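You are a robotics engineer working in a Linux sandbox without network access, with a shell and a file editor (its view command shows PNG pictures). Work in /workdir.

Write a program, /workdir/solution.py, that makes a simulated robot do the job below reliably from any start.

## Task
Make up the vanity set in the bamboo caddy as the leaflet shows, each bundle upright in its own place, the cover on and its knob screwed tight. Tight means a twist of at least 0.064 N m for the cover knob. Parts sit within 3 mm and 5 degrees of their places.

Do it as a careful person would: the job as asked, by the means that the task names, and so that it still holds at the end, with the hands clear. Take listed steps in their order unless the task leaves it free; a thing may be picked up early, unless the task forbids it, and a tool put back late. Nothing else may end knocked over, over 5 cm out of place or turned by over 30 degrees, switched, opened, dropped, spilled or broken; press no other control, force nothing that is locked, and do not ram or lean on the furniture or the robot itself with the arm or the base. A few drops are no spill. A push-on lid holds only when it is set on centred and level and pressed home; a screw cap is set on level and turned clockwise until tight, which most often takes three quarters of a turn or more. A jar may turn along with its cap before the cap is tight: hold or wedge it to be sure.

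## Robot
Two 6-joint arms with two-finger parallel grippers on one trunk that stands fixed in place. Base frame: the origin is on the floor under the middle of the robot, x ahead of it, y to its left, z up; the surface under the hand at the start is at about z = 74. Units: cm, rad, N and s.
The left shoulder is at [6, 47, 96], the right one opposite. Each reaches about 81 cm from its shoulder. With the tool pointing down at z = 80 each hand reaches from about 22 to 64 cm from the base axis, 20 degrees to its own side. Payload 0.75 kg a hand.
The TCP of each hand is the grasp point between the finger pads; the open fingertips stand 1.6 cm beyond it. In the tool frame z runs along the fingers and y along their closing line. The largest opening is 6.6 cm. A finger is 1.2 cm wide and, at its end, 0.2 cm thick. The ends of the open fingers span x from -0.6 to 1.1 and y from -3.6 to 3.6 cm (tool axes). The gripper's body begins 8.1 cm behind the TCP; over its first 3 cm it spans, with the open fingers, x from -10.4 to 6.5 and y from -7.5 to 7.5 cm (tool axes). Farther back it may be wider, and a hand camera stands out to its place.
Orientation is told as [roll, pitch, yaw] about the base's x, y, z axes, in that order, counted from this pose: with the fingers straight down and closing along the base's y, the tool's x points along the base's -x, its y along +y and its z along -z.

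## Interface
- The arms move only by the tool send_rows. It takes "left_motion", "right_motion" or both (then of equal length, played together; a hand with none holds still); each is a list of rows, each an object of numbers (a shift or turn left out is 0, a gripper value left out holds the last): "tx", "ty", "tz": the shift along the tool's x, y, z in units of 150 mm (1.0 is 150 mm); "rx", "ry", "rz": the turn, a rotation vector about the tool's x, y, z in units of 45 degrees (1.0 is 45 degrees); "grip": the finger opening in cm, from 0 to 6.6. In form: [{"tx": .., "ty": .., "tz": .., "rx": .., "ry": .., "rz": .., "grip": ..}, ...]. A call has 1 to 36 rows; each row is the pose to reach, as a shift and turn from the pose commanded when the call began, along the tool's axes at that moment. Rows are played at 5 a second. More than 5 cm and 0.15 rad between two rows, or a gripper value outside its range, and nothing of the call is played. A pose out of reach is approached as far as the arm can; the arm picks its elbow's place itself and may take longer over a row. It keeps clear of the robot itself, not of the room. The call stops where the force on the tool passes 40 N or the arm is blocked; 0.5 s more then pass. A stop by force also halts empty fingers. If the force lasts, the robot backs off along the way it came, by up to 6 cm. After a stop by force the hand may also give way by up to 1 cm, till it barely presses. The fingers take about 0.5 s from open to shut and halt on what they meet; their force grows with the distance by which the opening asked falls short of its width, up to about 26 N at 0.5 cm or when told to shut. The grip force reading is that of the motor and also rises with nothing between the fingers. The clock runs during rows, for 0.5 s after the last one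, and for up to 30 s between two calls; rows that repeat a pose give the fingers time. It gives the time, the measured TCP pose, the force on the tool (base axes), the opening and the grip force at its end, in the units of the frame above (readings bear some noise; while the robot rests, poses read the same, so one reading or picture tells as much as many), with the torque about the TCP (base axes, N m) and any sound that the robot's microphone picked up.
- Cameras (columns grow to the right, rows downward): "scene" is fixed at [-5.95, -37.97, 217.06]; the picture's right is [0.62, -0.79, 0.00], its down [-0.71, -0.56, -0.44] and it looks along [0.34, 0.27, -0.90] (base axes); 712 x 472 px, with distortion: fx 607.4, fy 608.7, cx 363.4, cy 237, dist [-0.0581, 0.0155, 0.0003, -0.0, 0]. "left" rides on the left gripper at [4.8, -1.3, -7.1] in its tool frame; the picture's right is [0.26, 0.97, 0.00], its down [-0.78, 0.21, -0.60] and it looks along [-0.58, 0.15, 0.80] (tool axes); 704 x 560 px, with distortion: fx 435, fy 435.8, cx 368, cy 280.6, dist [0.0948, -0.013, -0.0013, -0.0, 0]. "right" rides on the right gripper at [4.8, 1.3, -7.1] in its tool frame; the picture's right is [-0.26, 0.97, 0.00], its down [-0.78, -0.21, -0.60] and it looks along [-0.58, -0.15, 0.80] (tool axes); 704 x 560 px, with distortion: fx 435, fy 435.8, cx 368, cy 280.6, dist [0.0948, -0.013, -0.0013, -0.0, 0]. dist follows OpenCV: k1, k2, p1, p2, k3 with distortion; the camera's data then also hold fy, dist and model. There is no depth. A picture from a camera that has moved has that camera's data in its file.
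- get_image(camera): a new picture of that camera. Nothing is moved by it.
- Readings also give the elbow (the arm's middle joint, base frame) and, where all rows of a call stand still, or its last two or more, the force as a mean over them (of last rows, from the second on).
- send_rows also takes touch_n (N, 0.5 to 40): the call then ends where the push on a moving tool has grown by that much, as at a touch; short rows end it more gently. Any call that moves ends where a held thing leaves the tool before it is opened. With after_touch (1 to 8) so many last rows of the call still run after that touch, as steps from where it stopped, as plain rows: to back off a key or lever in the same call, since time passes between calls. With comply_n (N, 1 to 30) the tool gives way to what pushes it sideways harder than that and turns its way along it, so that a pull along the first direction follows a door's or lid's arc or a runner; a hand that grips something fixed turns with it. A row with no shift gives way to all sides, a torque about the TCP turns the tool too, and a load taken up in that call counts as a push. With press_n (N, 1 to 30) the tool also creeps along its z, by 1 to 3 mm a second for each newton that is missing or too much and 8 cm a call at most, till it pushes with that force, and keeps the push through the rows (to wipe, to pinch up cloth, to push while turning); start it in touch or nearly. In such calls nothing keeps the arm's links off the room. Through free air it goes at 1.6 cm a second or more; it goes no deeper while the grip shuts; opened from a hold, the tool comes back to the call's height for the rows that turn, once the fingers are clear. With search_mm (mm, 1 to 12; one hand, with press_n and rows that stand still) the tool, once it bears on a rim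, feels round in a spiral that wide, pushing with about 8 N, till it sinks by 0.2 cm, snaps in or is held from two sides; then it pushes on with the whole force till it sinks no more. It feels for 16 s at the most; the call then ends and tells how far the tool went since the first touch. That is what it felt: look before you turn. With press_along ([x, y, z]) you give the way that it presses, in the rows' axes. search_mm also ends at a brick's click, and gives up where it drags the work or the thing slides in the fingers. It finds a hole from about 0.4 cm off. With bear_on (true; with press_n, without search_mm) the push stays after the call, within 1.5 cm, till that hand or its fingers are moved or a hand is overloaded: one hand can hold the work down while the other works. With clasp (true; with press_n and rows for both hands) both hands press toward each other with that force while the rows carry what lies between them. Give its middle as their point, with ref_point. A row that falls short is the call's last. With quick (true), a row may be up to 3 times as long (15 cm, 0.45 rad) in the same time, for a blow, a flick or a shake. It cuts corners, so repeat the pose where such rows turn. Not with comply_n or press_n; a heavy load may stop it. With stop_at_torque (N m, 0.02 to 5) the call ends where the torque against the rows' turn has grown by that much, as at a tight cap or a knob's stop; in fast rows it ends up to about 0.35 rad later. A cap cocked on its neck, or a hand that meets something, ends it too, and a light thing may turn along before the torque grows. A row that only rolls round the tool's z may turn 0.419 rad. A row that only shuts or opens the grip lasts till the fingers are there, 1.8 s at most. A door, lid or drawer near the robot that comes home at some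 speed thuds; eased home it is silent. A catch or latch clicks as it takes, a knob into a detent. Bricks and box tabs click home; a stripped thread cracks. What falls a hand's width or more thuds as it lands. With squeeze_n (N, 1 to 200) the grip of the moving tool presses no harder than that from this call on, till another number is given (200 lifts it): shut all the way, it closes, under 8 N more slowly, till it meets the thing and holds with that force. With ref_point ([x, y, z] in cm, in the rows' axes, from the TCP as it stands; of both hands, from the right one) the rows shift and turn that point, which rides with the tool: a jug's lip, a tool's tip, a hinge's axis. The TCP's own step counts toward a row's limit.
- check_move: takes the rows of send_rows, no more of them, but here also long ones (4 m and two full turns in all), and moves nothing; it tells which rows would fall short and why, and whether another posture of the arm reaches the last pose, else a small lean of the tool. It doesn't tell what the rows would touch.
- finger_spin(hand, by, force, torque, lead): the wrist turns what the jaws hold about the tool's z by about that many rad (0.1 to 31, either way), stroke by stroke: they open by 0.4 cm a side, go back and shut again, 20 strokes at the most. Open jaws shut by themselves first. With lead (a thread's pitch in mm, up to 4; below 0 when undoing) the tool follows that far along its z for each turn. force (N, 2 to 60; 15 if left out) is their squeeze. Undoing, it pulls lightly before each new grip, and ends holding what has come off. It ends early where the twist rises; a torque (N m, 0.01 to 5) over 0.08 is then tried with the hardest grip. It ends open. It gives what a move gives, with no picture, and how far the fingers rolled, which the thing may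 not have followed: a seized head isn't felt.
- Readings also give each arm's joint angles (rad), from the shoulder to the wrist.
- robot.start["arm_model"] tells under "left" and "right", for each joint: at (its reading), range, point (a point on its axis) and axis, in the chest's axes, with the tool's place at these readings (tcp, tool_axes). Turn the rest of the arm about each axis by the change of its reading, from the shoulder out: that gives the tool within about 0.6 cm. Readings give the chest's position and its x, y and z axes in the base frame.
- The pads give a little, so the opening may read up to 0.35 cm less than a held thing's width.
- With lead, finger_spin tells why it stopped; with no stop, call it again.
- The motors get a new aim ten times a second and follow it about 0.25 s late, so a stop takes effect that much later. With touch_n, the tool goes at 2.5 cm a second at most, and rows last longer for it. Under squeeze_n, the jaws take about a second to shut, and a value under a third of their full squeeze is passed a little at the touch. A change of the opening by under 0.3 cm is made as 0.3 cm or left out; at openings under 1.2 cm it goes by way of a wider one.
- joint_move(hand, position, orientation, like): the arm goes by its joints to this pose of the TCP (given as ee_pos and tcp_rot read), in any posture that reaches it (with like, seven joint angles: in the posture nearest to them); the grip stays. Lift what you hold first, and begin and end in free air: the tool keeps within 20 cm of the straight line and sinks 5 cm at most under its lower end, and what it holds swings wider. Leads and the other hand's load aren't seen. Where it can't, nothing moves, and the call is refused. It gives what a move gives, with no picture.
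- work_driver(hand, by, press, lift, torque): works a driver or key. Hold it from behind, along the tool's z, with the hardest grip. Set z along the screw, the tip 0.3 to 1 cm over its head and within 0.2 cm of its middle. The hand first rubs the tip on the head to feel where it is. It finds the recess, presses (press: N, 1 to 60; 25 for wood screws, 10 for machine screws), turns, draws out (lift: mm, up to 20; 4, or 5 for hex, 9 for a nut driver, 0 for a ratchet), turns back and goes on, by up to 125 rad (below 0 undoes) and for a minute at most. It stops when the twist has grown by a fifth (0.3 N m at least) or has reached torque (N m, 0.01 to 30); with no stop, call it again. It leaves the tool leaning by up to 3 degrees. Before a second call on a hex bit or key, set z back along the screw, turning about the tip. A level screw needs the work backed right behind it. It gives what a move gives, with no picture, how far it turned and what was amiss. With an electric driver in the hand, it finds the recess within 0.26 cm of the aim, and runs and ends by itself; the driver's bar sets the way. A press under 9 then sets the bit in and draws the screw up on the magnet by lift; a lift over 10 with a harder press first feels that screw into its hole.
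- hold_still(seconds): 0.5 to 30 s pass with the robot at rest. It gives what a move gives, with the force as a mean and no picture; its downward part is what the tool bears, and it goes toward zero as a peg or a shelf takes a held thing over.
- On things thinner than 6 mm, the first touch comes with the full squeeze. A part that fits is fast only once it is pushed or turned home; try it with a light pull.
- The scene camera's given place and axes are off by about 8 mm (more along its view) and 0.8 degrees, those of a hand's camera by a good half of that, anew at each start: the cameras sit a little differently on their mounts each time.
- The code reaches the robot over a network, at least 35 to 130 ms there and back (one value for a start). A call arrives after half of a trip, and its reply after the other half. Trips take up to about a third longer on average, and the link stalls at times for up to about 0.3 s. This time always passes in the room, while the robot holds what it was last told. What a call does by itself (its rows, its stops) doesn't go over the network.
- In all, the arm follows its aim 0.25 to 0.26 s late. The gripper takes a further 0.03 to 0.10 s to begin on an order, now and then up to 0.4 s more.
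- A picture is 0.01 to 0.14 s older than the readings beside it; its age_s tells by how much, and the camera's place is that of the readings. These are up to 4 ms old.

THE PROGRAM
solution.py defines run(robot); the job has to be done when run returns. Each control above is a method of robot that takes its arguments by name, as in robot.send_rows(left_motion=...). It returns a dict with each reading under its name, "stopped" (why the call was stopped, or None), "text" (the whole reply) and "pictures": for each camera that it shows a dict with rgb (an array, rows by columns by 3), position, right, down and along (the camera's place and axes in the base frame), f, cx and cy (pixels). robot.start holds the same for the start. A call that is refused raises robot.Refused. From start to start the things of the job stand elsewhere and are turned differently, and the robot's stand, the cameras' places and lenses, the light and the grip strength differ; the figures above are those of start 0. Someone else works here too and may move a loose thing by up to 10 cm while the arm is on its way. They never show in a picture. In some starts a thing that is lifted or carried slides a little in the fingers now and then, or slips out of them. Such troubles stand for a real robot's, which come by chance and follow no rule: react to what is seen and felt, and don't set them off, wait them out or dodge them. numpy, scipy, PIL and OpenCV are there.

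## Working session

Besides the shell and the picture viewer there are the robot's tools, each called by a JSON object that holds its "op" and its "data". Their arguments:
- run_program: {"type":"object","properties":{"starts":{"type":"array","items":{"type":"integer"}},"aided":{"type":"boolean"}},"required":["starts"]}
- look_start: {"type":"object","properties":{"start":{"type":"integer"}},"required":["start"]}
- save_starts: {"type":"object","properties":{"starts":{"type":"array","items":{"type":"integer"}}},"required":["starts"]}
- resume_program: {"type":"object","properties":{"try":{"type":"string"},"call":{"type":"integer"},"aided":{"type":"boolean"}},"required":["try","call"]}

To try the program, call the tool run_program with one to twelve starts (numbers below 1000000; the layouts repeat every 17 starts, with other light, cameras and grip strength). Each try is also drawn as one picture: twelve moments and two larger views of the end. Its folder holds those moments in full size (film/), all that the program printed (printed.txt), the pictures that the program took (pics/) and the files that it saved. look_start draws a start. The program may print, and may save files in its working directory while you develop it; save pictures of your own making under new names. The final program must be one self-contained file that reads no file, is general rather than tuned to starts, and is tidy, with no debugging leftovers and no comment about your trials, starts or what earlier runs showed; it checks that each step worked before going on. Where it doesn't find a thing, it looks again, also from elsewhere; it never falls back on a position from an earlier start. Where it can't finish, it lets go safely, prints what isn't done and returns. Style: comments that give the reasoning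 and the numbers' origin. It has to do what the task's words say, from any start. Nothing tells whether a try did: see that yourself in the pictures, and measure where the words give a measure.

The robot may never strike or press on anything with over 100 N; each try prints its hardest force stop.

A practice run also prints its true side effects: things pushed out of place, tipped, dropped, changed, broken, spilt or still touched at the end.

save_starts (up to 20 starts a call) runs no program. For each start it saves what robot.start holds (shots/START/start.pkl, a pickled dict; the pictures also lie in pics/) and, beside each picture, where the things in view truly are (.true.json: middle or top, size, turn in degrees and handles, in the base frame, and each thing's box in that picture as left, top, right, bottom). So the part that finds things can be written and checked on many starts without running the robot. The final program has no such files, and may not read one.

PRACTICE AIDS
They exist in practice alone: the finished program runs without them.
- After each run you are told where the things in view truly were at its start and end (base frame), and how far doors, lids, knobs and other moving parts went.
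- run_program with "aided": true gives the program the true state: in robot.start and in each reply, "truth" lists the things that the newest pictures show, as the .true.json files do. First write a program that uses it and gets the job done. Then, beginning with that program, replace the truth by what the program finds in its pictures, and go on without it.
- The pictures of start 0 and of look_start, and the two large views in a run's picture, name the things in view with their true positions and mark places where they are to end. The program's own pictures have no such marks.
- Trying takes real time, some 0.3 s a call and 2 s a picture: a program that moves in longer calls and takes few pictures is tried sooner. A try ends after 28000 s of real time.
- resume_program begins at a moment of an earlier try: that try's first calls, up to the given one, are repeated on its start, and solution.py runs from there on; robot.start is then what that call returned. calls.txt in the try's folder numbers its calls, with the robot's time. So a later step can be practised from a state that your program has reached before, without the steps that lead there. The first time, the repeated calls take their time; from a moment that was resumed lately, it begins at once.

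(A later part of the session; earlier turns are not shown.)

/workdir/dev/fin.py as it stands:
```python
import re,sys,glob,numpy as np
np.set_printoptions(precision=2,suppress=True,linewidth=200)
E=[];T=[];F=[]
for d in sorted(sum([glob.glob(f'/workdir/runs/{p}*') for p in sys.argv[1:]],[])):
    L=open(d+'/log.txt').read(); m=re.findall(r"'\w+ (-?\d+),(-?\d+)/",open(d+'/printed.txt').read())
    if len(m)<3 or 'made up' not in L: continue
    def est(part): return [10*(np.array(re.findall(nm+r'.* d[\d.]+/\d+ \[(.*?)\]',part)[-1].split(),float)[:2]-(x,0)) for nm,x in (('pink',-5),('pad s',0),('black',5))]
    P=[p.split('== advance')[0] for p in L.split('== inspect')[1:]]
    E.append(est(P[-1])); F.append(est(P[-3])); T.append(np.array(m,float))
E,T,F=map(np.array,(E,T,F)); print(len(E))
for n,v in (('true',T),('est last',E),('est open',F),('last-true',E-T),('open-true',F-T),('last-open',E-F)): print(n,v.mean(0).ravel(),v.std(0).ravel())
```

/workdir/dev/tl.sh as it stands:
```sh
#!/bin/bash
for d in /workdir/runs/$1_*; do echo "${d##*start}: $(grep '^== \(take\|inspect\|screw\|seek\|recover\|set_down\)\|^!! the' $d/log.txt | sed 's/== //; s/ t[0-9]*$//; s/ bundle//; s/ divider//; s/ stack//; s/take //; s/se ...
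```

{"op": "run_program", "data": {"starts": [170012,170013,170014,170015,170016,170017,170018,170019,170020,170021,170025,170026], "aided": true}}

```text
start 170012: the program ran to its end; ended at 1162 s after 582 calls; force stops 0; side effects: none; picture: runs/050_start170012/film.png
truly, at the start (base frame, cm): divider middle [59.2, -20.5, 78.5], turned -87.0 degrees; divider middle [59.5, -26.5, 78.5], turned -87.0 degrees; pink swab bundle middle [32.5, 4.1, 75.8], turned 90.0 degrees; blue banded pad stack middle [71.9, 14.2, 77.4], turned 82.0 degrees; black swab bundle middle [45.8, -7.6, 78.6], turned -136.0 degrees; clear cover middle [65.5, -5.9, 78.3], turned -114.0 degrees; cover knob middle [40.9, 10.9, 76.2], turned 64.0 degrees; bamboo caddy middle [53.5, -5.7, 76.9], turned -87.0 degrees; vanity set kitting board middle [54.5, -5.7, 75.2], turned -87.0 degrees
truly, at the end (base frame, cm): divider middle [53.6, -8.3, 78.8], turned -88.0 degrees; divider middle [53.5, -3.3, 78.8], turned -88.0 degrees; pink swab bundle middle [53.3, -0.8, 79.2], turned -148.0 degrees; blue banded pad stack middle [53.4, -5.8, 78.9], turned 26.0 degrees; black swab bundle middle [53.7, -10.6, 79.2], turned -158.0 degrees; clear cover middle [53.5, -5.7, 81.5], turned -88.0 degrees; cover knob middle [53.5, -5.7, 85.2], turned 69.0 degrees
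the pad stack is not where it was
The vanity set is made up.
['pin 1,1/-148', 'blu 1,-1/26', 'bla -1,-1/-158']
calls 582 robot 1162s real 2572s cpu 96 {'send_rows': 2110, 'get_image': 202}

start 170013: the program ran to its end; ended at 1067 s after 537 calls; force stops 0; side effects: none; picture: runs/050_start170013/film.png
truly, at the start (base frame, cm): divider middle [46.1, -7.8, 78.5], turned -93.0 degrees; divider middle [45.8, -13.8, 78.5], turned -93.0 degrees; pink swab bundle middle [43.5, 25.8, 78.6], turned 172.0 degrees; blue banded pad stack middle [53.6, 19.8, 78.3], turned 100.0 degrees; black swab bundle middle [29.7, 21.5, 78.6], turned -13.0 degrees; clear cover middle [56.8, -9.7, 78.3], turned 62.0 degrees; cover knob middle [34.1, 10.9, 76.2], turned 179.0 degrees; bamboo caddy middle [41.8, 7.4, 76.9], turned -93.0 degrees; vanity set kitting board middle [42.8, 7.3, 75.2], turned -93.0 degrees
truly, at the end (base frame, cm): divider middle [41.8, 9.8, 78.8], turned -93.0 degrees; divider middle [41.6, 4.9, 78.8], turned -93.0 degrees; pink swab bundle middle [42.1, 12.3, 79.2], turned 59.0 degrees; blue banded pad stack middle [41.7, 7.4, 78.9], turned -80.0 degrees; black swab bundle middle [41.5, 2.3, 79.2], turned 52.0 degrees; clear cover middle [41.8, 7.3, 81.5], turned 87.0 degrees; cover knob middle [41.8, 7.3, 85.2], turned 62.0 degrees
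the right divider catches
stopped in row 7 (right hand): the held thing left the tool; the commanded pose is now the measured one
The vanity set is made up.
['pin -0,0/59', 'blu -1,-1/-80', 'bla 0,-0/52']
calls 537 robot 1067s real 2420s cpu 95 {'send_rows': 1957, 'get_image': 183}

start 170014: the program ran to its end; ended at 1058 s after 488 calls; force stops 0; side effects: none; picture: runs/050_start170014/film.png
truly, at the start (base frame, cm): divider middle [44.7, -6.6, 78.5], turned -87.0 degrees; divider middle [45.0, -12.6, 78.5], turned -87.0 degrees; pink swab bundle middle [39.6, 29.0, 78.6], turned -53.0 degrees; blue banded pad stack middle [61.0, 9.1, 75.8], turned -83.0 degrees; black swab bundle middle [29.7, 24.4, 78.6], turned 107.0 degrees; clear cover middle [49.4, 8.7, 78.3], turned -87.0 degrees; cover knob middle [38.2, -8.1, 76.2], turned -106.0 degrees; bamboo caddy middle [38.9, 8.1, 76.9], turned -87.0 degrees; vanity set kitting board middle [39.9, 8.2, 75.2], turned -87.0 degrees; vanity set leaflet middle [75.4, 7.2, 87.3], turned -89.0 degrees
truly, at the end (base frame, cm): divider middle [38.8, 10.7, 78.8], turned -87.0 degrees; divider middle [39.1, 5.6, 78.8], turned -87.0 degrees; pink swab bundle middle [38.7, 13.1, 79.2], turned 179.0 degrees; blue banded pad stack middle [38.9, 8.2, 78.9], turned -78.0 degrees; black swab bundle middle [39.2, 3.2, 79.2], turned 6.0 degrees; clear cover middle [38.9, 8.1, 81.5], turned 93.0 degrees; cover knob middle [38.9, 8.1, 85.2], turned 168.0 degrees; bamboo caddy middle [38.9, 8.1, 76.9], turned -87.0 degrees
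the pad stack is not where it was
The vanity set is made up.
['pin -0,1/179', 'blu -1,0/-78', 'bla -1,0/6']
calls 488 robot 1058s real 2317s cpu 102 {'send_rows': 1907, 'get_image': 176}

start 170015: the program ran to its end; ended at 1023 s after 516 calls; force stops 0; side effects: none; picture: runs/050_start170015/film.png
truly, at the start (base frame, cm): divider middle [44.9, -10.2, 78.5], turned -95.0 degrees; divider middle [44.4, -16.1, 78.5], turned -95.0 degrees; pink swab bundle middle [39.2, 27.9, 78.6], turned 125.0 degrees; blue banded pad stack middle [57.5, 18.0, 78.3], turned 56.0 degrees; black swab bundle middle [28.0, -2.2, 78.6], turned 149.0 degrees; clear cover middle [51.8, 4.2, 78.3], turned -95.0 degrees; cover knob middle [38.6, -11.1, 76.2], turned 171.0 degrees; bamboo caddy middle [41.4, 5.2, 76.9], turned -95.0 degrees; vanity set kitting board middle [42.4, 5.1, 75.2], turned -95.0 degrees
truly, at the end (base frame, cm): divider middle [41.6, 7.8, 78.8], turned -96.0 degrees; divider middle [41.2, 2.8, 78.8], turned -95.0 degrees; pink swab bundle middle [41.8, 10.1, 79.2], turned -49.0 degrees; blue banded pad stack middle [41.3, 5.2, 78.9], turned -7.0 degrees; black swab bundle middle [40.8, 0.3, 79.2], turned 81.0 degrees; clear cover middle [41.4, 5.2, 81.5], turned -95.0 degrees; cover knob middle [41.4, 5.2, 85.2], turned 89.0 degrees
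the left divider catches
The vanity set is made up.
['pin 2,-0/-49', 'blu 1,-1/-7', 'bla 0,-2/81']
calls 516 robot 1023s real 2432s cpu 89 {'send_rows': 1974, 'get_image': 200}

start 170016: the program ran to its end; ended at 1008 s after 482 calls; force stops 0; side effects: none; picture: runs/050_start170016/film.png
truly, at the start (base frame, cm): divider middle [47.7, -15.9, 78.5], turned -88.0 degrees; divider middle [47.9, -21.9, 78.5], turned -88.0 degrees; pink swab bundle middle [45.4, 13.4, 78.6], turned 73.0 degrees; blue banded pad stack middle [55.4, 13.3, 78.3], turned -99.0 degrees; black swab bundle middle [31.8, 15.0, 78.6], turned -109.0 degrees; clear cover middle [58.0, -5.9, 78.3], turned -82.0 degrees; cover knob middle [23.8, -17.0, 75.3], turned 61.0 degrees; bamboo caddy middle [42.2, -1.1, 76.9], turned -88.0 degrees; vanity set kitting board middle [43.2, -1.0, 75.2], turned -88.0 degrees
truly, at the end (base frame, cm): divider middle [42.2, -3.6, 78.8], turned -88.0 degrees; divider middle [42.0, 1.3, 78.8], turned -88.0 degrees; pink swab bundle middle [42.0, 4.0, 79.2], turned 126.0 degrees; blue banded pad stack middle [42.2, -1.0, 78.9], turned -136.0 degrees; black swab bundle middle [42.2, -6.1, 79.2], turned -85.0 degrees; clear cover middle [42.1, -1.2, 81.5], turned -88.0 degrees; cover knob middle [42.1, -1.2, 85.2], turned 62.0 degrees
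The vanity set is made up.
['pin -1,1/126', 'blu -1,1/-136', 'bla 0,-1/-85']
calls 482 robot 1008s real 2282s cpu 107 {'send_rows': 1825, 'get_image': 168}

start 170017: the program ran to its end; ended at 1266 s after 662 calls; force stops 0; side effects: none; picture: runs/050_start170017/film.png
truly, at the start (base frame, cm): divider middle [47.9, -21.4, 78.5], turned -95.0 degrees; divider middle [47.4, -27.4, 78.5], turned -95.0 degrees; pink swab bundle middle [46.9, 18.6, 78.6], turned 121.0 degrees; blue banded pad stack middle [62.0, -24.7, 76.3], turned 83.0 degrees; black swab bundle middle [35.3, -15.1, 78.6], turned -142.0 degrees; clear cover middle [58.0, -9.7, 78.3], turned 70.0 degrees; cover knob middle [41.5, 9.9, 76.2], turned -27.0 degrees; bamboo caddy middle [44.3, -6.1, 76.9], turned -95.0 degrees; vanity set kitting board middle [45.3, -6.1, 75.2], turned -95.0 degrees
truly, at the end (base frame, cm): divider middle [44.4, -3.6, 78.8], turned -95.0 degrees; divider middle [44.0, -8.6, 78.8], turned 85.0 degrees; pink swab bundle middle [44.7, -1.2, 79.2], turned 114.0 degrees; blue banded pad stack middle [44.1, -6.1, 78.9], turned 5.0 degrees; black swab bundle middle [43.7, -11.2, 79.2], turned 90.0 degrees; clear cover middle [44.2, -6.1, 81.5], turned 85.0 degrees; cover knob middle [44.2, -6.1, 85.2], turned 179.0 degrees
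the black bundle does not go down
stopped in row 8 (left hand): the held thing left the tool; the commanded pose is now the measured one
the fingers do not get around the knob
The vanity set is made up.
['pin 1,1/114', 'blu 0,-1/5', 'bla 1,-1/90']
calls 662 robot 1266s real 2646s cpu 118 {'send_rows': 2161, 'get_image': 225}

start 170018: the program ran to its end; ended at 1062 s after 539 calls; force stops 0; side effects: none; picture: runs/050_start170018/film.png
truly, at the start (base frame, cm): divider middle [54.2, -13.2, 78.5], turned -96.0 degrees; divider middle [53.5, -19.1, 78.5], turned -96.0 degrees; pink swab bundle middle [44.3, 18.2, 78.6], turned 120.0 degrees; blue banded pad stack middle [74.1, 18.7, 75.8], turned 85.0 degrees; black swab bundle middle [37.9, 10.5, 78.6], turned -63.0 degrees; clear cover middle [65.0, -7.1, 78.3], turned 89.0 degrees; cover knob middle [39.9, -15.6, 76.2], turned 145.0 degrees; bamboo caddy middle [50.9, 2.3, 76.9], turned -96.0 degrees; vanity set kitting board middle [51.9, 2.2, 75.2], turned -96.0 degrees
truly, at the end (base frame, cm): divider middle [50.5, -0.2, 78.8], turned -96.0 degrees; divider middle [51.1, 4.8, 78.8], turned -96.0 degrees; pink swab bundle middle [51.5, 7.2, 79.2], turned 118.0 degrees; blue banded pad stack middle [50.7, 2.4, 78.9], turned 164.0 degrees; black swab bundle middle [50.2, -2.6, 79.2], turned -56.0 degrees; clear cover middle [50.9, 2.4, 81.5], turned 84.0 degrees; cover knob middle [50.9, 2.4, 85.2], turned -111.0 degrees
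The vanity set is made up.
['pin 1,1/118', 'blu -1,-2/164', 'bla -1,-2/-56']
calls 539 robot 1062s real 2429s cpu 84 {'send_rows': 2049, 'get_image': 162}

start 170019: the program ran to its end; ended at 1033 s after 488 calls; force stops 0; side effects: none; picture: runs/050_start170019/film.png
truly, at the start (base frame, cm): divider middle [58.0, -19.6, 78.5], turned -84.0 degrees; divider middle [58.6, -25.6, 78.5], turned -84.0 degrees; pink swab bundle middle [38.8, 0.9, 78.6], turned -151.0 degrees; blue banded pad stack middle [58.5, 13.4, 78.3], turned 99.0 degrees; black swab bundle middle [41.1, 12.8, 78.6], turned -176.0 degrees; clear cover middle [62.1, -0.2, 78.3], turned 76.0 degrees; cover knob middle [41.3, -13.0, 76.2], turned -64.0 degrees; bamboo caddy middle [51.5, -5.2, 76.9], turned -84.0 degrees; vanity set kitting board middle [52.5, -5.1, 75.2], turned -84.0 degrees
truly, at the end (base frame, cm): divider middle [51.7, -7.6, 78.8], turned -84.0 degrees; divider middle [51.2, -2.7, 78.8], turned -84.0 degrees; pink swab bundle middle [50.9, -0.2, 79.2], turned 146.0 degrees; blue banded pad stack middle [51.4, -5.1, 78.9], turned 105.0 degrees; black swab bundle middle [51.8, -10.1, 79.2], turned -158.0 degrees; clear cover middle [51.5, -5.1, 81.5], turned -84.0 degrees; cover knob middle [51.5, -5.1, 85.2], turned -12.0 degrees
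The vanity set is made up.
['pin 1,-1/146', 'blu -0,-1/105', 'bla 0,-2/-158']
calls 488 robot 1033s real 2394s cpu 84 {'send_rows': 1958, 'get_image': 167}

start 170020: the program ran to its end; ended at 938 s after 489 calls; force stops 0; side effects: none; picture: runs/050_start170020/film.png
truly, at the start (base frame, cm): divider middle [49.2, -13.7, 78.5], turned -87.0 degrees; divider middle [49.6, -19.7, 78.5], turned -87.0 degrees; pink swab bundle middle [30.6, 12.2, 78.6], turned 175.0 degrees; blue banded pad stack middle [57.4, 17.7, 78.3], turned 51.0 degrees; black swab bundle middle [46.4, 17.7, 78.6], turned -122.0 degrees; clear cover middle [53.9, 1.6, 78.3], turned -87.0 degrees; cover knob middle [31.9, -15.0, 76.2], turned 95.0 degrees; bamboo caddy middle [43.4, 1.0, 76.9], turned -87.0 degrees; vanity set kitting board middle [44.4, 1.0, 75.2], turned -87.0 degrees
truly, at the end (base frame, cm): divider middle [43.3, 3.6, 78.8], turned -87.0 degrees; divider middle [43.5, -1.4, 78.8], turned -87.0 degrees; pink swab bundle middle [43.1, 6.1, 79.2], turned 157.0 degrees; blue banded pad stack middle [43.5, 1.1, 78.9], turned -44.0 degrees; black swab bundle middle [43.7, -3.8, 79.2], turned -130.0 degrees; clear cover middle [43.4, 1.1, 81.5], turned -86.0 degrees; cover knob middle [43.4, 1.1, 85.2], turned 155.0 degrees
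The vanity set is made up.
['pin -1,-0/157', 'blu -1,1/-44', 'bla -2,0/-130']
calls 489 robot 938s real 2220s cpu 83 {'send_rows': 1800, 'get_image': 155}

start 170021: the program ran to its end; ended at 937 s after 452 calls; force stops 0; side effects: none; picture: runs/050_start170021/film.png
truly, at the start (base frame, cm): divider middle [49.6, -22.0, 78.5], turned -94.0 degrees; divider middle [49.1, -27.9, 78.5], turned -94.0 degrees; pink swab bundle middle [43.6, 16.3, 78.6], turned 67.0 degrees; blue banded pad stack middle [57.1, 8.2, 78.3], turned 138.0 degrees; black swab bundle middle [32.2, -13.0, 78.6], turned -31.0 degrees; clear cover middle [60.6, -7.3, 78.3], turned -75.0 degrees; cover knob middle [34.3, -2.3, 76.2], turned -131.0 degrees; bamboo caddy middle [45.7, -6.6, 76.9], turned -94.0 degrees; vanity set kitting board middle [46.7, -6.7, 75.2], turned -94.0 degrees
truly, at the end (base frame, cm): divider middle [45.5, -9.1, 78.8], turned -94.0 degrees; divider middle [45.9, -4.1, 78.8], turned -94.0 degrees; pink swab bundle middle [46.0, -1.6, 79.2], turned 106.0 degrees; blue banded pad stack middle [45.7, -6.5, 78.9], turned 88.0 degrees; black swab bundle middle [45.3, -11.5, 79.2], turned -115.0 degrees; clear cover middle [45.7, -6.6, 81.5], turned -93.0 degrees; cover knob middle [45.7, -6.6, 85.2], turned -93.0 degrees
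The vanity set is made up.
['pin -0,-0/106', 'blu -1,-0/88', 'bla -1,-1/-115']
calls 452 robot 937s real 2154s cpu 84 {'send_rows': 1729, 'get_image': 168}

start 170025: the program ran to its end; ended at 1079 s after 511 calls; force stops 0; side effects: none; picture: runs/050_start170025/film.png
truly, at the start (base frame, cm): divider middle [52.2, -3.2, 78.5], turned -84.0 degrees; divider middle [52.8, -9.2, 78.5], turned -84.0 degrees; pink swab bundle middle [24.5, 19.5, 75.8], turned -86.0 degrees; blue banded pad stack middle [53.3, 45.7, 75.9], turned -172.0 degrees; black swab bundle middle [37.2, 6.6, 78.6], turned 40.0 degrees; clear cover middle [60.4, -15.2, 78.1], turned 180.0 degrees; cover knob middle [46.9, -6.5, 76.2], turned -137.0 degrees; bamboo caddy middle [45.7, 11.2, 76.9], turned -84.0 degrees; vanity set kitting board middle [46.7, 11.3, 75.2], turned -84.0 degrees
truly, at the end (base frame, cm): divider middle [45.5, 13.7, 78.8], turned -84.0 degrees; divider middle [45.9, 8.7, 78.8], turned -84.0 degrees; pink swab bundle middle [45.3, 16.2, 79.2], turned 129.0 degrees; blue banded pad stack middle [45.6, 11.3, 78.9], turned 153.0 degrees; black swab bundle middle [46.1, 6.3, 79.2], turned 80.0 degrees; clear cover middle [45.7, 11.1, 81.5], turned -84.0 degrees; cover knob middle [45.7, 11.1, 85.2], turned 113.0 degrees; bamboo caddy middle [45.7, 11.2, 76.9], turned -84.0 degrees
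the right divider catches
The vanity set is made up.
['pin -0,1/129', 'blu -1,-1/153', 'bla -1,-1/80']
calls 511 robot 1079s real 2452s cpu 85 {'send_rows': 2030, 'get_image': 174}

start 170026: the program ran to its end; ended at 1154 s after 608 calls; force stops 0; side effects: none; picture: runs/050_start170026/film.png
truly, at the start (base frame, cm): divider middle [55.9, -20.7, 78.5], turned -91.0 degrees; divider middle [55.8, -26.7, 78.5], turned -91.0 degrees; pink swab bundle middle [42.0, 1.2, 78.6], turned -118.0 degrees; blue banded pad stack middle [62.8, 12.1, 78.3], turned -87.0 degrees; black swab bundle middle [54.2, 20.5, 78.6], turned -91.0 degrees; clear cover middle [61.0, -9.5, 78.3], turned 99.0 degrees; cover knob middle [45.5, -17.3, 76.2], turned 13.0 degrees; bamboo caddy middle [51.2, -5.6, 76.9], turned -91.0 degrees; vanity set kitting board middle [52.2, -5.7, 75.2], turned -91.0 degrees
truly, at the end (base frame, cm): divider middle [51.1, -8.0, 78.8], turned -91.0 degrees; divider middle [51.2, -3.0, 78.8], turned -91.0 degrees; pink swab bundle middle [51.3, -0.6, 79.2], turned -97.0 degrees; blue banded pad stack middle [51.2, -5.7, 78.9], turned -109.0 degrees; black swab bundle middle [51.1, -10.5, 79.2], turned -75.0 degrees; clear cover middle [51.1, -5.6, 81.5], turned 89.0 degrees; cover knob middle [51.1, -5.6, 85.2], turned -22.0 degrees
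The vanity set is made up.
['pin -0,1/-97', 'blu 1,1/-109', 'bla -1,1/-75']
calls 608 robot 1154s real 2573s cpu 103 {'send_rows': 2086, 'get_image': 217}
```

```bash
cd /workdir && dev/tl.sh 050; echo; grep -H SOUND runs/050_*/log.txt | cut -c1-220; echo; grep -H 'WALK' runs/050_*/log.txt | grep -v 'cad0' | cut -c10-170; echo; cat dev/tight.py; python3 dev/tight.py 050; python3 dev/fin.py 050
```

```text
170012: left#35 right#73 pink#111 pad#146 v pad#172 ! recover#177 seek pad#179 pad#189 black#242 I cover#316 v cover#341 knob#372 screw#401 I screw#539 I 
170013: left#35 right#72 ! pink#131 pad#166 black#208 I cover#292 recover#304 seek cover#306 I cover#321 knob#360 screw#388 I screw#506 I 
170014: left#34 right#73 pink#111 cover#152 v pad#177 ! recover#181 seek pad#183 pad#193 v pad#219 black#256 I cover#296 knob#324 screw#354 I screw#450 I 
170015: left#35 ! right#95 pink#140 pad#180 black#220 I cover#318 knob#349 screw#378 I screw#484 I 
170016: left#34 right#80 pink#120 pad#157 black#204 I cover#241 v cover#263 knob#293 v knob#318 screw#346 I screw#448 I 
170017: left#35 right#76 pink#119 pad#163 v pad#189 black#231 ! I cover#364 knob#396 recover#409 seek knob#411 I knob#426 v knob#453 screw#481 ! recover#506 screw#508 I screw#624 I 
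170018: left#34 right#69 pink#104 pad#137 black#173 I cover#255 v cover#280 knob#315 screw#341 I screw#487 I 
170019: left#35 right#78 pink#118 pad#148 black#184 I cover#226 v cover#247 knob#279 screw#313 I screw#443 I 
170020: left#35 right#71 pink#109 pad#144 black#193 I cover#263 knob#298 screw#331 I screw#448 I 
170021: left#34 right#71 pink#111 pad#145 black#187 I cover#224 v cover#247 knob#279 screw#308 I screw#410 I 
170025: left#35 right#69 ! pink#142 pad#180 v pad#203 black#244 I cover#288 v cover#316 knob#346 screw#375 I screw#474 I 
170026: left#35 right#76 pink#119 pad#177 v pad#199 black#235 v black#259 I cover#360 v cover#385 knob#415 screw#449 I screw#568 I 


start170012/log.txt:WALK #96 cad1 z76.9 cover (78.3, 0)
start170013/log.txt:WALK #119 cad2 z77.0 cover (78.3, 0)
start170014/log.txt:WALK #60 cad1 z76.9 cover (78.3, 0)
start170014/log.txt:WALK #317 cad1 z76.9 pin -0,1/179^ blu -1,0/-78^ bla -1,0/6^ cover (81.5, 1)
start170015/log.txt:WALK #63 cad2 z77.0 cover (78.3, 0)
start170016/log.txt:WALK #65 cad3 z77.0 cover (78.3, 0)
start170016/log.txt:WALK #106 cad1 z76.9 cover (78.3, 0)
start170016/log.txt:WALK #362 cad1 z76.9 pin -1,1/126^ blu -1,1/-136^ bla 0,0/-85^ cover (81.5, 1)
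start170016/log.txt:WALK #363 cad1 z76.9 pin -1,1/126^ blu -1,1/-136^ bla 0,0/-85^ cover (81.5, 1)
start170017/log.txt:WALK #57 cad1 z76.9 cover (78.3, 0)
start170017/log.txt:WALK #59 cad2 z77.0 cover (78.3, 0)
start170017/log.txt:WALK #60 cad5 z77.2 cover (78.3, 0)
start170019/log.txt:WALK #62 cad3 z77.0 cover (78.3, 0)
start170019/log.txt:WALK #104 cad4 z77.1 cover (78.3, 0)
start170020/log.txt:WALK #56 cad1 z76.9 cover (78.3, 0)
start170025/log.txt:WALK #55 cad1 z76.9 cover (78.1, 8)
start170025/log.txt:WALK #101 cad1 z76.9 cover (78.1, 8)
start170026/log.txt:WALK #68 cad1 z76.9 cover (78.3, 0)
start170026/log.txt:WALK #104 cad1 z77.0 cover (78.3, 0)
start170026/log.txt:WALK #105 cad1 z77.0 cover (78.3, 0)

import re,sys,glob
for f in sorted(glob.glob(f'/workdir/runs/{sys.argv[1]}*/log.txt')):
    L=open(f).read().split('== screw_knob')[2:]
    for part in L:
        part=part.split('-> tight')[0]; out=[]; prev=None
        for m in re.finditer(r'#(\d+) . n(\d+) q2 \S+ lag\[(.*?)\] F\[.*?\] M(\S+) gap (\S+) \[.*?\] ?(.*)',part):
            if float(m[5])<3.1 and int(m[2])>4: out.append(f"{m[2]}:"+(f"S{re.search(r'row (\d+)',m[6])[1]}" if m[6] else '-')+f"({prev}>{m[4]})".replace('0.','.'))
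            prev=m[4]
        print(f.split('/')[3][4:],*out)
start170012 21:-(.0>.09) 21:-(.06>.08) 21:S5(-.05>-.16) 21:S15(.06>-.05)
start170013 29:-(.04>.06) 29:S9(-.06>-.2) 29:S16(.02>-.1)
start170014 29:S8(-.05>-.04) 29:-(.06>.02) 29:S8(-.07>-.12) 29:S3(-.02>-.16)
start170015 29:-(.07>.05) 29:S8(-.02>-.12) 29:S4(.02>-.19)
start170016 29:-(-.02>.04) 29:S9(.0>-.17) 29:S12(.07>-.14)
start170017 29:-(.0>.07) 29:-(.03>.02) 29:-(-.04>.06) 29:-(-.01>.08) 29:-(-.02>.06) 29:-(.04>.04) 29:-(-.06>.04) 29:-(.03>.02) 29:-(-.02>.05) 29:-(-.02>.03) 29:-(-.02>.04) 29:-(.02>.06) 29:-(.02>.07) 10:-(-.06>.04)
start170017 29:-(-.03>.03) 29:S9(.02>-.15) 29:S5(.02>-.16)
start170018 21:-(.05>.09) 21:-(.05>.2) 21:-(-.02>.18) 21:-(.08>.17) 21:S10(-.01>-.13) 21:S4(.06>-.12)
start170019 23:-(.04>.04) 23:-(.02>.17) 23:S4(-.07>-.13) 23:S3(.0>-.17)
start170020 26:-(.04>.07) 26:S18(-.01>-.12) 26:S3(.03>-.14)
start170021 29:S10(-.02>-.07) 29:-(.02>.27) 29:S3(.03>-.19) 29:S3(-.04>-.14)
start170025 29:-(.03>.08) 29:S6(-.04>-.09) 29:S4(-.02>-.17)
start170026 24:-(.04>.11) 24:S15(-.04>-.1) 24:S6(.01>-.11)
12
true [ 0.33  0.5  -0.33 -0.42 -0.58 -0.83] [0.85 0.65 0.85 0.95 0.76 0.9 ]
est last [ 0.17  0.33 -0.18 -0.08 -0.07 -0.42] [0.8  0.49 0.73 0.58 0.78 0.64]
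est open [ 0.03  0.28 -0.11 -0.28 -0.17 -0.42] [0.66 0.46 0.7  0.6  0.69 0.56]
last-true [-0.17 -0.17  0.15  0.33  0.51  0.42] [0.55 0.61 0.59 0.69 0.41 0.44]
open-true [-0.3  -0.22  0.22  0.13  0.41  0.42] [0.54 0.66 0.61 0.7  0.37 0.49]
last-open [ 0.13  0.05 -0.07  0.2   0.1  -0.  ] [0.34 0.31 0.19 0.14 0.27 0.31]
```

```bash
cd /workdir && for s in 170017 170013; do echo "=== $s"; grep -n -B5 -A3 '^!! [st]' runs/050_start$s/log.txt | cut -c1-200; done
```

```text
=== 170017
324-     #300 r n3 q2 1.17 lag[-2 26 -6 -1 10  0] F[-1. -1. -2.] M0.09 gap 3.55 [ 4.78 -0.17  4.88] tilt(-0.2,0.0) yaw 14.9 
325-v045 #302 black ok0 B0.9 T90/0.47 B0.9 T110/0.38 d0.06/1 [ 4.72 -0.19  4.9 ] tilt(-0.5,1.0) yaw 15.2 | true [ 4.73 -0.19  4.9 ] tilt 0 yaw 183
326-v046 #304 black ok0 B0.9 T89/0.44 B0.9 T106/0.36 d0.13/0 [ 4.64 -0.26  4.96] tilt(-0.4,1.4) yaw 15.1 | true [ 4.73 -0.19  4.9 ] tilt 0 yaw 183
327-v047 #306 black ok1 B0.9 T112/0.30 B0.9 T118/0.55 d1.12/26 [ 3.76 -0.56  5.58] tilt(23.8,8.9) yaw 15.5 | true [ 4.73 -0.19  4.9 ] tilt 0 yaw 183
328-     #307 r n15 q2 1.07 lag[-2 27 -2  0  4  2] F[ 0.  1. -3.] M-0.01 gap 3.55 [ 3.8  -0.57 12.8 ] tilt(23.8,8.9) yaw 15.4 
329:!! the black bundle does not go down
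330-== insert_bundle black bundle #307 t548
331-     #308 r n11 q2 0.70 lag[-8 -2  2  5 -3 -8] F[-3. -5. -1.] M0.06 gap 3.55 [ 5.06 -0.   12.36] tilt(0.3,0.0) yaw 15.1 
332-v048 #310 black MISS0 B0.9 T195/0.22 B0.9 T164/0.36 d0.16/1 [ 5.06 -0.01 12.37] tilt(0.3,0.0) yaw 15.1 | true [ 6.19  0.44 12.3 ] tilt 26 yaw 181
--
442-== plan knob #408 t698
443-  -> left 0.6 w2.75 30d 30d goal
444-== put knob #408 t698
445-== start_knob knob #408 t698
446-     #409 l n34 q2 1.18 lag[0 0 0 0 0 0] F[-1.  1. -2.] M-0.03 gap 0.12 [-13.47  -1.7   12.73] tilt(1.5,-8.0) yaw -35.6 stopped in row 8 (left hand): the held thing left the tool; the commanded po
447:!! stopped in row 8 (left hand): the held thing left the tool; the commanded pose is now the measured one
448-== recover  #409 t700
449-     #410 l n3 q2 1.18 lag[0 0 0 0 0 1] F[ 0.  1. -0.] M0.0 gap 1.60 [-13.43  -1.77  13.07] 
450-     #411 l n13 q2 1.07 lag[-5 16  9 -1  0  4] F[ 0.  0. -2.] M0.0 gap 1.60 [-16.3   -0.56  20.27] 
--
553-     #502 r n3 q2 0.83 lag[ -6  37 -58   3  40  -4] F[-1. -2. -0.] M0.04 gap 4.60 [ 0.08 -0.02 11.54] 
554-     #503 r n3 q2 0.83 lag[ -2  37 -58   2  39   4] F[-2. -2. -0.] M0.0 gap 4.60 [-0.07 -0.14 11.54] 
555-     #504 r n3 q2 0.83 lag[  9  37 -59  -1  36   4] F[ 0.  1. -0.] M-0.04 gap 4.60 [-0.09 -0.04 11.54] 
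556-     #505 r n3 q2 0.83 lag[ 10  37 -59  -1  37   0] F[-2. -1.  0.] M-0.01 gap 4.60 [-0.16 -0.12 11.54] 
557-     #506 r n3 q2 0.84 lag[ 10  37 -50   1  23  -8] F[4. 4. 1.] M0.02 gap 4.60 [-0.16 -0.05 11.24] 
558:!! the fingers do not get around the knob
559-== recover  #506 t896
560-     #507 r n3 q2 0.84 lag[ 10  37 -50   1  29   1] F[2. 2. 0.] M0.01 gap 6.08 [-0.06 -0.13 11.24] 
561-     #508 r n13 q2 0.53 lag[   6   52 -102   -1   57    1] F[-6. -6. -2.] M-0.02 gap 6.08 [-0.07  0.22 18.35] 
=== 170013
107-     #99 r n6 q2 1.11 lag[  1  -8 -15  -1  -3   5] F[2. 2. 7.] M0.02 gap 4.24 [ 2.04 -0.52  7.47] tilt(1.1,-12.0) yaw -0.2 
108-     #100 r n3 q2 1.15 lag[ -4  -8 -11  -4 -12   1] F[4. 4. 7.] M0.02 gap 4.24 [ 2.47 -0.57  7.35] tilt(1.2,-12.3) yaw -0.3 
109-     #101 r n14 q2 1.16 lag[ -8 -12 -10  -1   0   1] F[-0. -2.  6.] M0.08 gap 4.24 [ 2.76 -0.56  7.29] tilt(0.9,-12.2) yaw -0.6 
110-     #102 r n14 q2 1.14 lag[ -4  -6 -18  -6  -3   8] F[1. 0. 8.] M0.01 gap 4.24 [ 2.52 -0.53  7.18] tilt(0.7,-12.3) yaw -0.9 
111-     #103 r n6 q2 1.13 lag[-4 19 11 -2 -1  6] F[ 0.  0. -2.] M0.02 gap 4.24 [ 2.5  -0.6   8.68] tilt(0.9,-12.2) yaw -0.9 
112:!! the right divider catches
113-== insert_divider right divider #103 t222
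114-     #104 r n8 q2 0.83 lag[  6   2 -10  -3  10   7] F[-3. -3. -0.] M-0.09 gap 4.24 [ 2.23 -0.06  8.93] tilt(0.1,-0.1) yaw 0.1 
115-v012 #106 right ok2 B0.8 T103/0.77 B0.7 T75/0.79 d0.28/4 [ 2.16 -0.09  9.21] tilt(3.2,2.0) yaw 0.4 | true [ 2.21 -0.08  9.3 ] tilt 4 yaw 1
--
328-== plan cover #303 t533
329-  -> right 1.0 w5.8 29u 30u goal
330-== put cover #303 t533
331-== seat_cover cover #303 t533
332-     #304 r n16 q2 1.08 lag[0 0 0 0 0 0] F[-2. -1.  0.] M-0.05 gap 0.00 [ 7.57  9.72 11.49] tilt(1.6,-1.6) yaw -13.8 stopped in row 7 (right hand): the held thing left the tool; the commanded pose
333:!! stopped in row 7 (right hand): the held thing left the tool; the commanded pose is now the measured one
334-== recover  #304 t536
335-     #305 r n3 q2 1.08 lag[ 0  0  0 -1 -4  0] F[2. 1. 1.] M-0.01 gap 1.52 [ 7.59  9.79 11.2 ] 
336-     #306 r n13 q2 1.23 lag[ 5 12  4  3 -9 -2] F[ 5.  5. -0.] M-0.04 gap 1.52 [11.37  8.71 18.1 ] 
```

```bash
cd /workdir && cat dev/rel.py; python3 dev/rel.py 050 2>&1 | cut -c1-220; sed -n '326,345p' runs/050_start170017/log.txt | cut -c1-200
```

```text
import re,sys,glob,numpy as np
A=[];B=[];N=[];E=[]
for f in sorted(sum([glob.glob(f'/workdir/runs/{p}*/log.txt') for p in sys.argv[1:]],[])):
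    for part in open(f).read().split('== insert_bundle')[1:]:
        part=part.split('== advance')[0]; gx={'pin':-5,'pad':0,'bla':5}[part[1:4]]
        P=[np.array(m[1].split(),float)[:2]-(gx,0) for m in re.finditer(r'== seen_at_rest.*\nv.* ok.* d[\d.]+/\d+ \[(.*?)\]',part)]
        if not P: continue
        E.append(np.linalg.norm(P[-1])); P=P[:-1]; N.append(len(P)); A+=P[:-1]; B+=P[1:]
A,B=np.array(A),np.array(B); print('releases',np.bincount(N),'slope',(A*B).sum()/(A*A).sum(),'rms',A.std(),B.std(),'final',np.percentile(E,[50,90,100]))
releases [ 0 24  6  3  4] slope -0.08972339487114873 rms 0.18165507895000715 0.14510039029543956 final [0.09219544 0.13273217 0.1603122 ]
v046 #304 black ok0 B0.9 T89/0.44 B0.9 T106/0.36 d0.13/0 [ 4.64 -0.26  4.96] tilt(-0.4,1.4) yaw 15.1 | true [ 4.73 -0.19  4.9 ] tilt 0 yaw 183
v047 #306 black ok1 B0.9 T112/0.30 B0.9 T118/0.55 d1.12/26 [ 3.76 -0.56  5.58] tilt(23.8,8.9) yaw 15.5 | true [ 4.73 -0.19  4.9 ] tilt 0 yaw 183
     #307 r n15 q2 1.07 lag[-2 27 -2  0  4  2] F[ 0.  1. -3.] M-0.01 gap 3.55 [ 3.8  -0.57 12.8 ] tilt(23.8,8.9) yaw 15.4 
!! the black bundle does not go down
== insert_bundle black bundle #307 t548
     #308 r n11 q2 0.70 lag[-8 -2  2  5 -3 -8] F[-3. -5. -1.] M0.06 gap 3.55 [ 5.06 -0.   12.36] tilt(0.3,0.0) yaw 15.1 
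v048 #310 black MISS0 B0.9 T195/0.22 B0.9 T164/0.36 d0.16/1 [ 5.06 -0.01 12.37] tilt(0.3,0.0) yaw 15.1 | true [ 6.19  0.44 12.3 ] tilt 26 yaw 181
v049 #312 black ok2 B0.9 T184/0.61 B0.9 T184/0.67 d1.36/25 [ 6.32  0.48 12.23] tilt(-22.8,-8.8) yaw 14.7 | true [ 6.19  0.44 12.3 ] tilt 26 yaw 181
     #313 r n21 q2 1.07 lag[  8  29 -18  -5   8   1] F[ 5.  5. -0.] M-0.03 gap 3.55 [ 5.   -0.05 11.43] tilt(-0.4,-0.1) yaw 15.3 
     #314 r n7 q2 1.12 lag[  7   0 -15  -1   7  -9] F[-1. -1.  1.] M0.04 gap 3.55 [ 4.98 -0.04  8.6 ] tilt(-0.0,-0.1) yaw 15.2 
v050 #316 black ok0 B0.9 T169/0.62 B0.8 T170/0.61 d0.06/1 [ 4.93 -0.02  8.59] tilt(-0.0,-1.4) yaw 15.3 | true [ 4.83 -0.08  8.7 ] tilt 1 yaw 185
     #317 r n5 q2 1.09 lag[  8   9 -16  -5  11   9] F[-3. -3. -1.] M-0.03 gap 3.55 [4.87 0.08 8.35] tilt(-0.2,-0.2) yaw 14.7 
     #318 r n3 q2 1.10 lag[  5  32 -23   1   7   3] F[ 4.  6. -2.] M-0.06 gap 3.55 [4.91 0.07 8.25] tilt(0.1,0.0) yaw 14.9 
     #319 r n3 q2 1.10 lag[  5  32 -21   5   7   3] F[ 5.  4. -3.] M-0.03 gap 3.55 [4.96 0.03 8.19] tilt(-0.0,0.1) yaw 14.9 
     #320 r n10 q2 1.14 lag[  5  -3 -17   0  12  -4] F[0. 1. 2.] M0.0 gap 3.55 [5.1  0.06 5.14] tilt(-0.1,-0.2) yaw 15.0 
v051 #322 black ok0 B0.9 T102/0.56 B0.9 T129/0.57 d0.09/1 [5.01 0.06 5.16] tilt(1.0,-0.8) yaw 14.8 | true [5.02 0.04 5.2 ] tilt 1 yaw 184
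     #323 r n5 q2 1.10 lag[ -7   3 -11   0  10  -2] F[-3. -3. -0.] M-0.02 gap 3.55 [4.95 0.11 4.65] tilt(0.1,-0.0) yaw 15.2 
     #324 r n3 q2 1.11 lag[ -7   3 -16   2  15  -5] F[-4. -4.  0.] M0.06 gap 3.55 [ 5.2  -0.15  4.42] tilt(-0.4,0.5) yaw 14.8 
     #325 r n3 q2 1.11 lag[-7  3 -8  6 13 -5] F[-4. -4.  0.] M-0.04 gap 3.55 [5.   0.02 4.57] tilt(0.0,0.2) yaw 14.8 
     #326 r n3 q2 1.11 lag[-7  3 -8  6  4 -5] F[-1. -2. -0.] M-0.04 gap 5.54 [4.59 0.09 6.37] 
```

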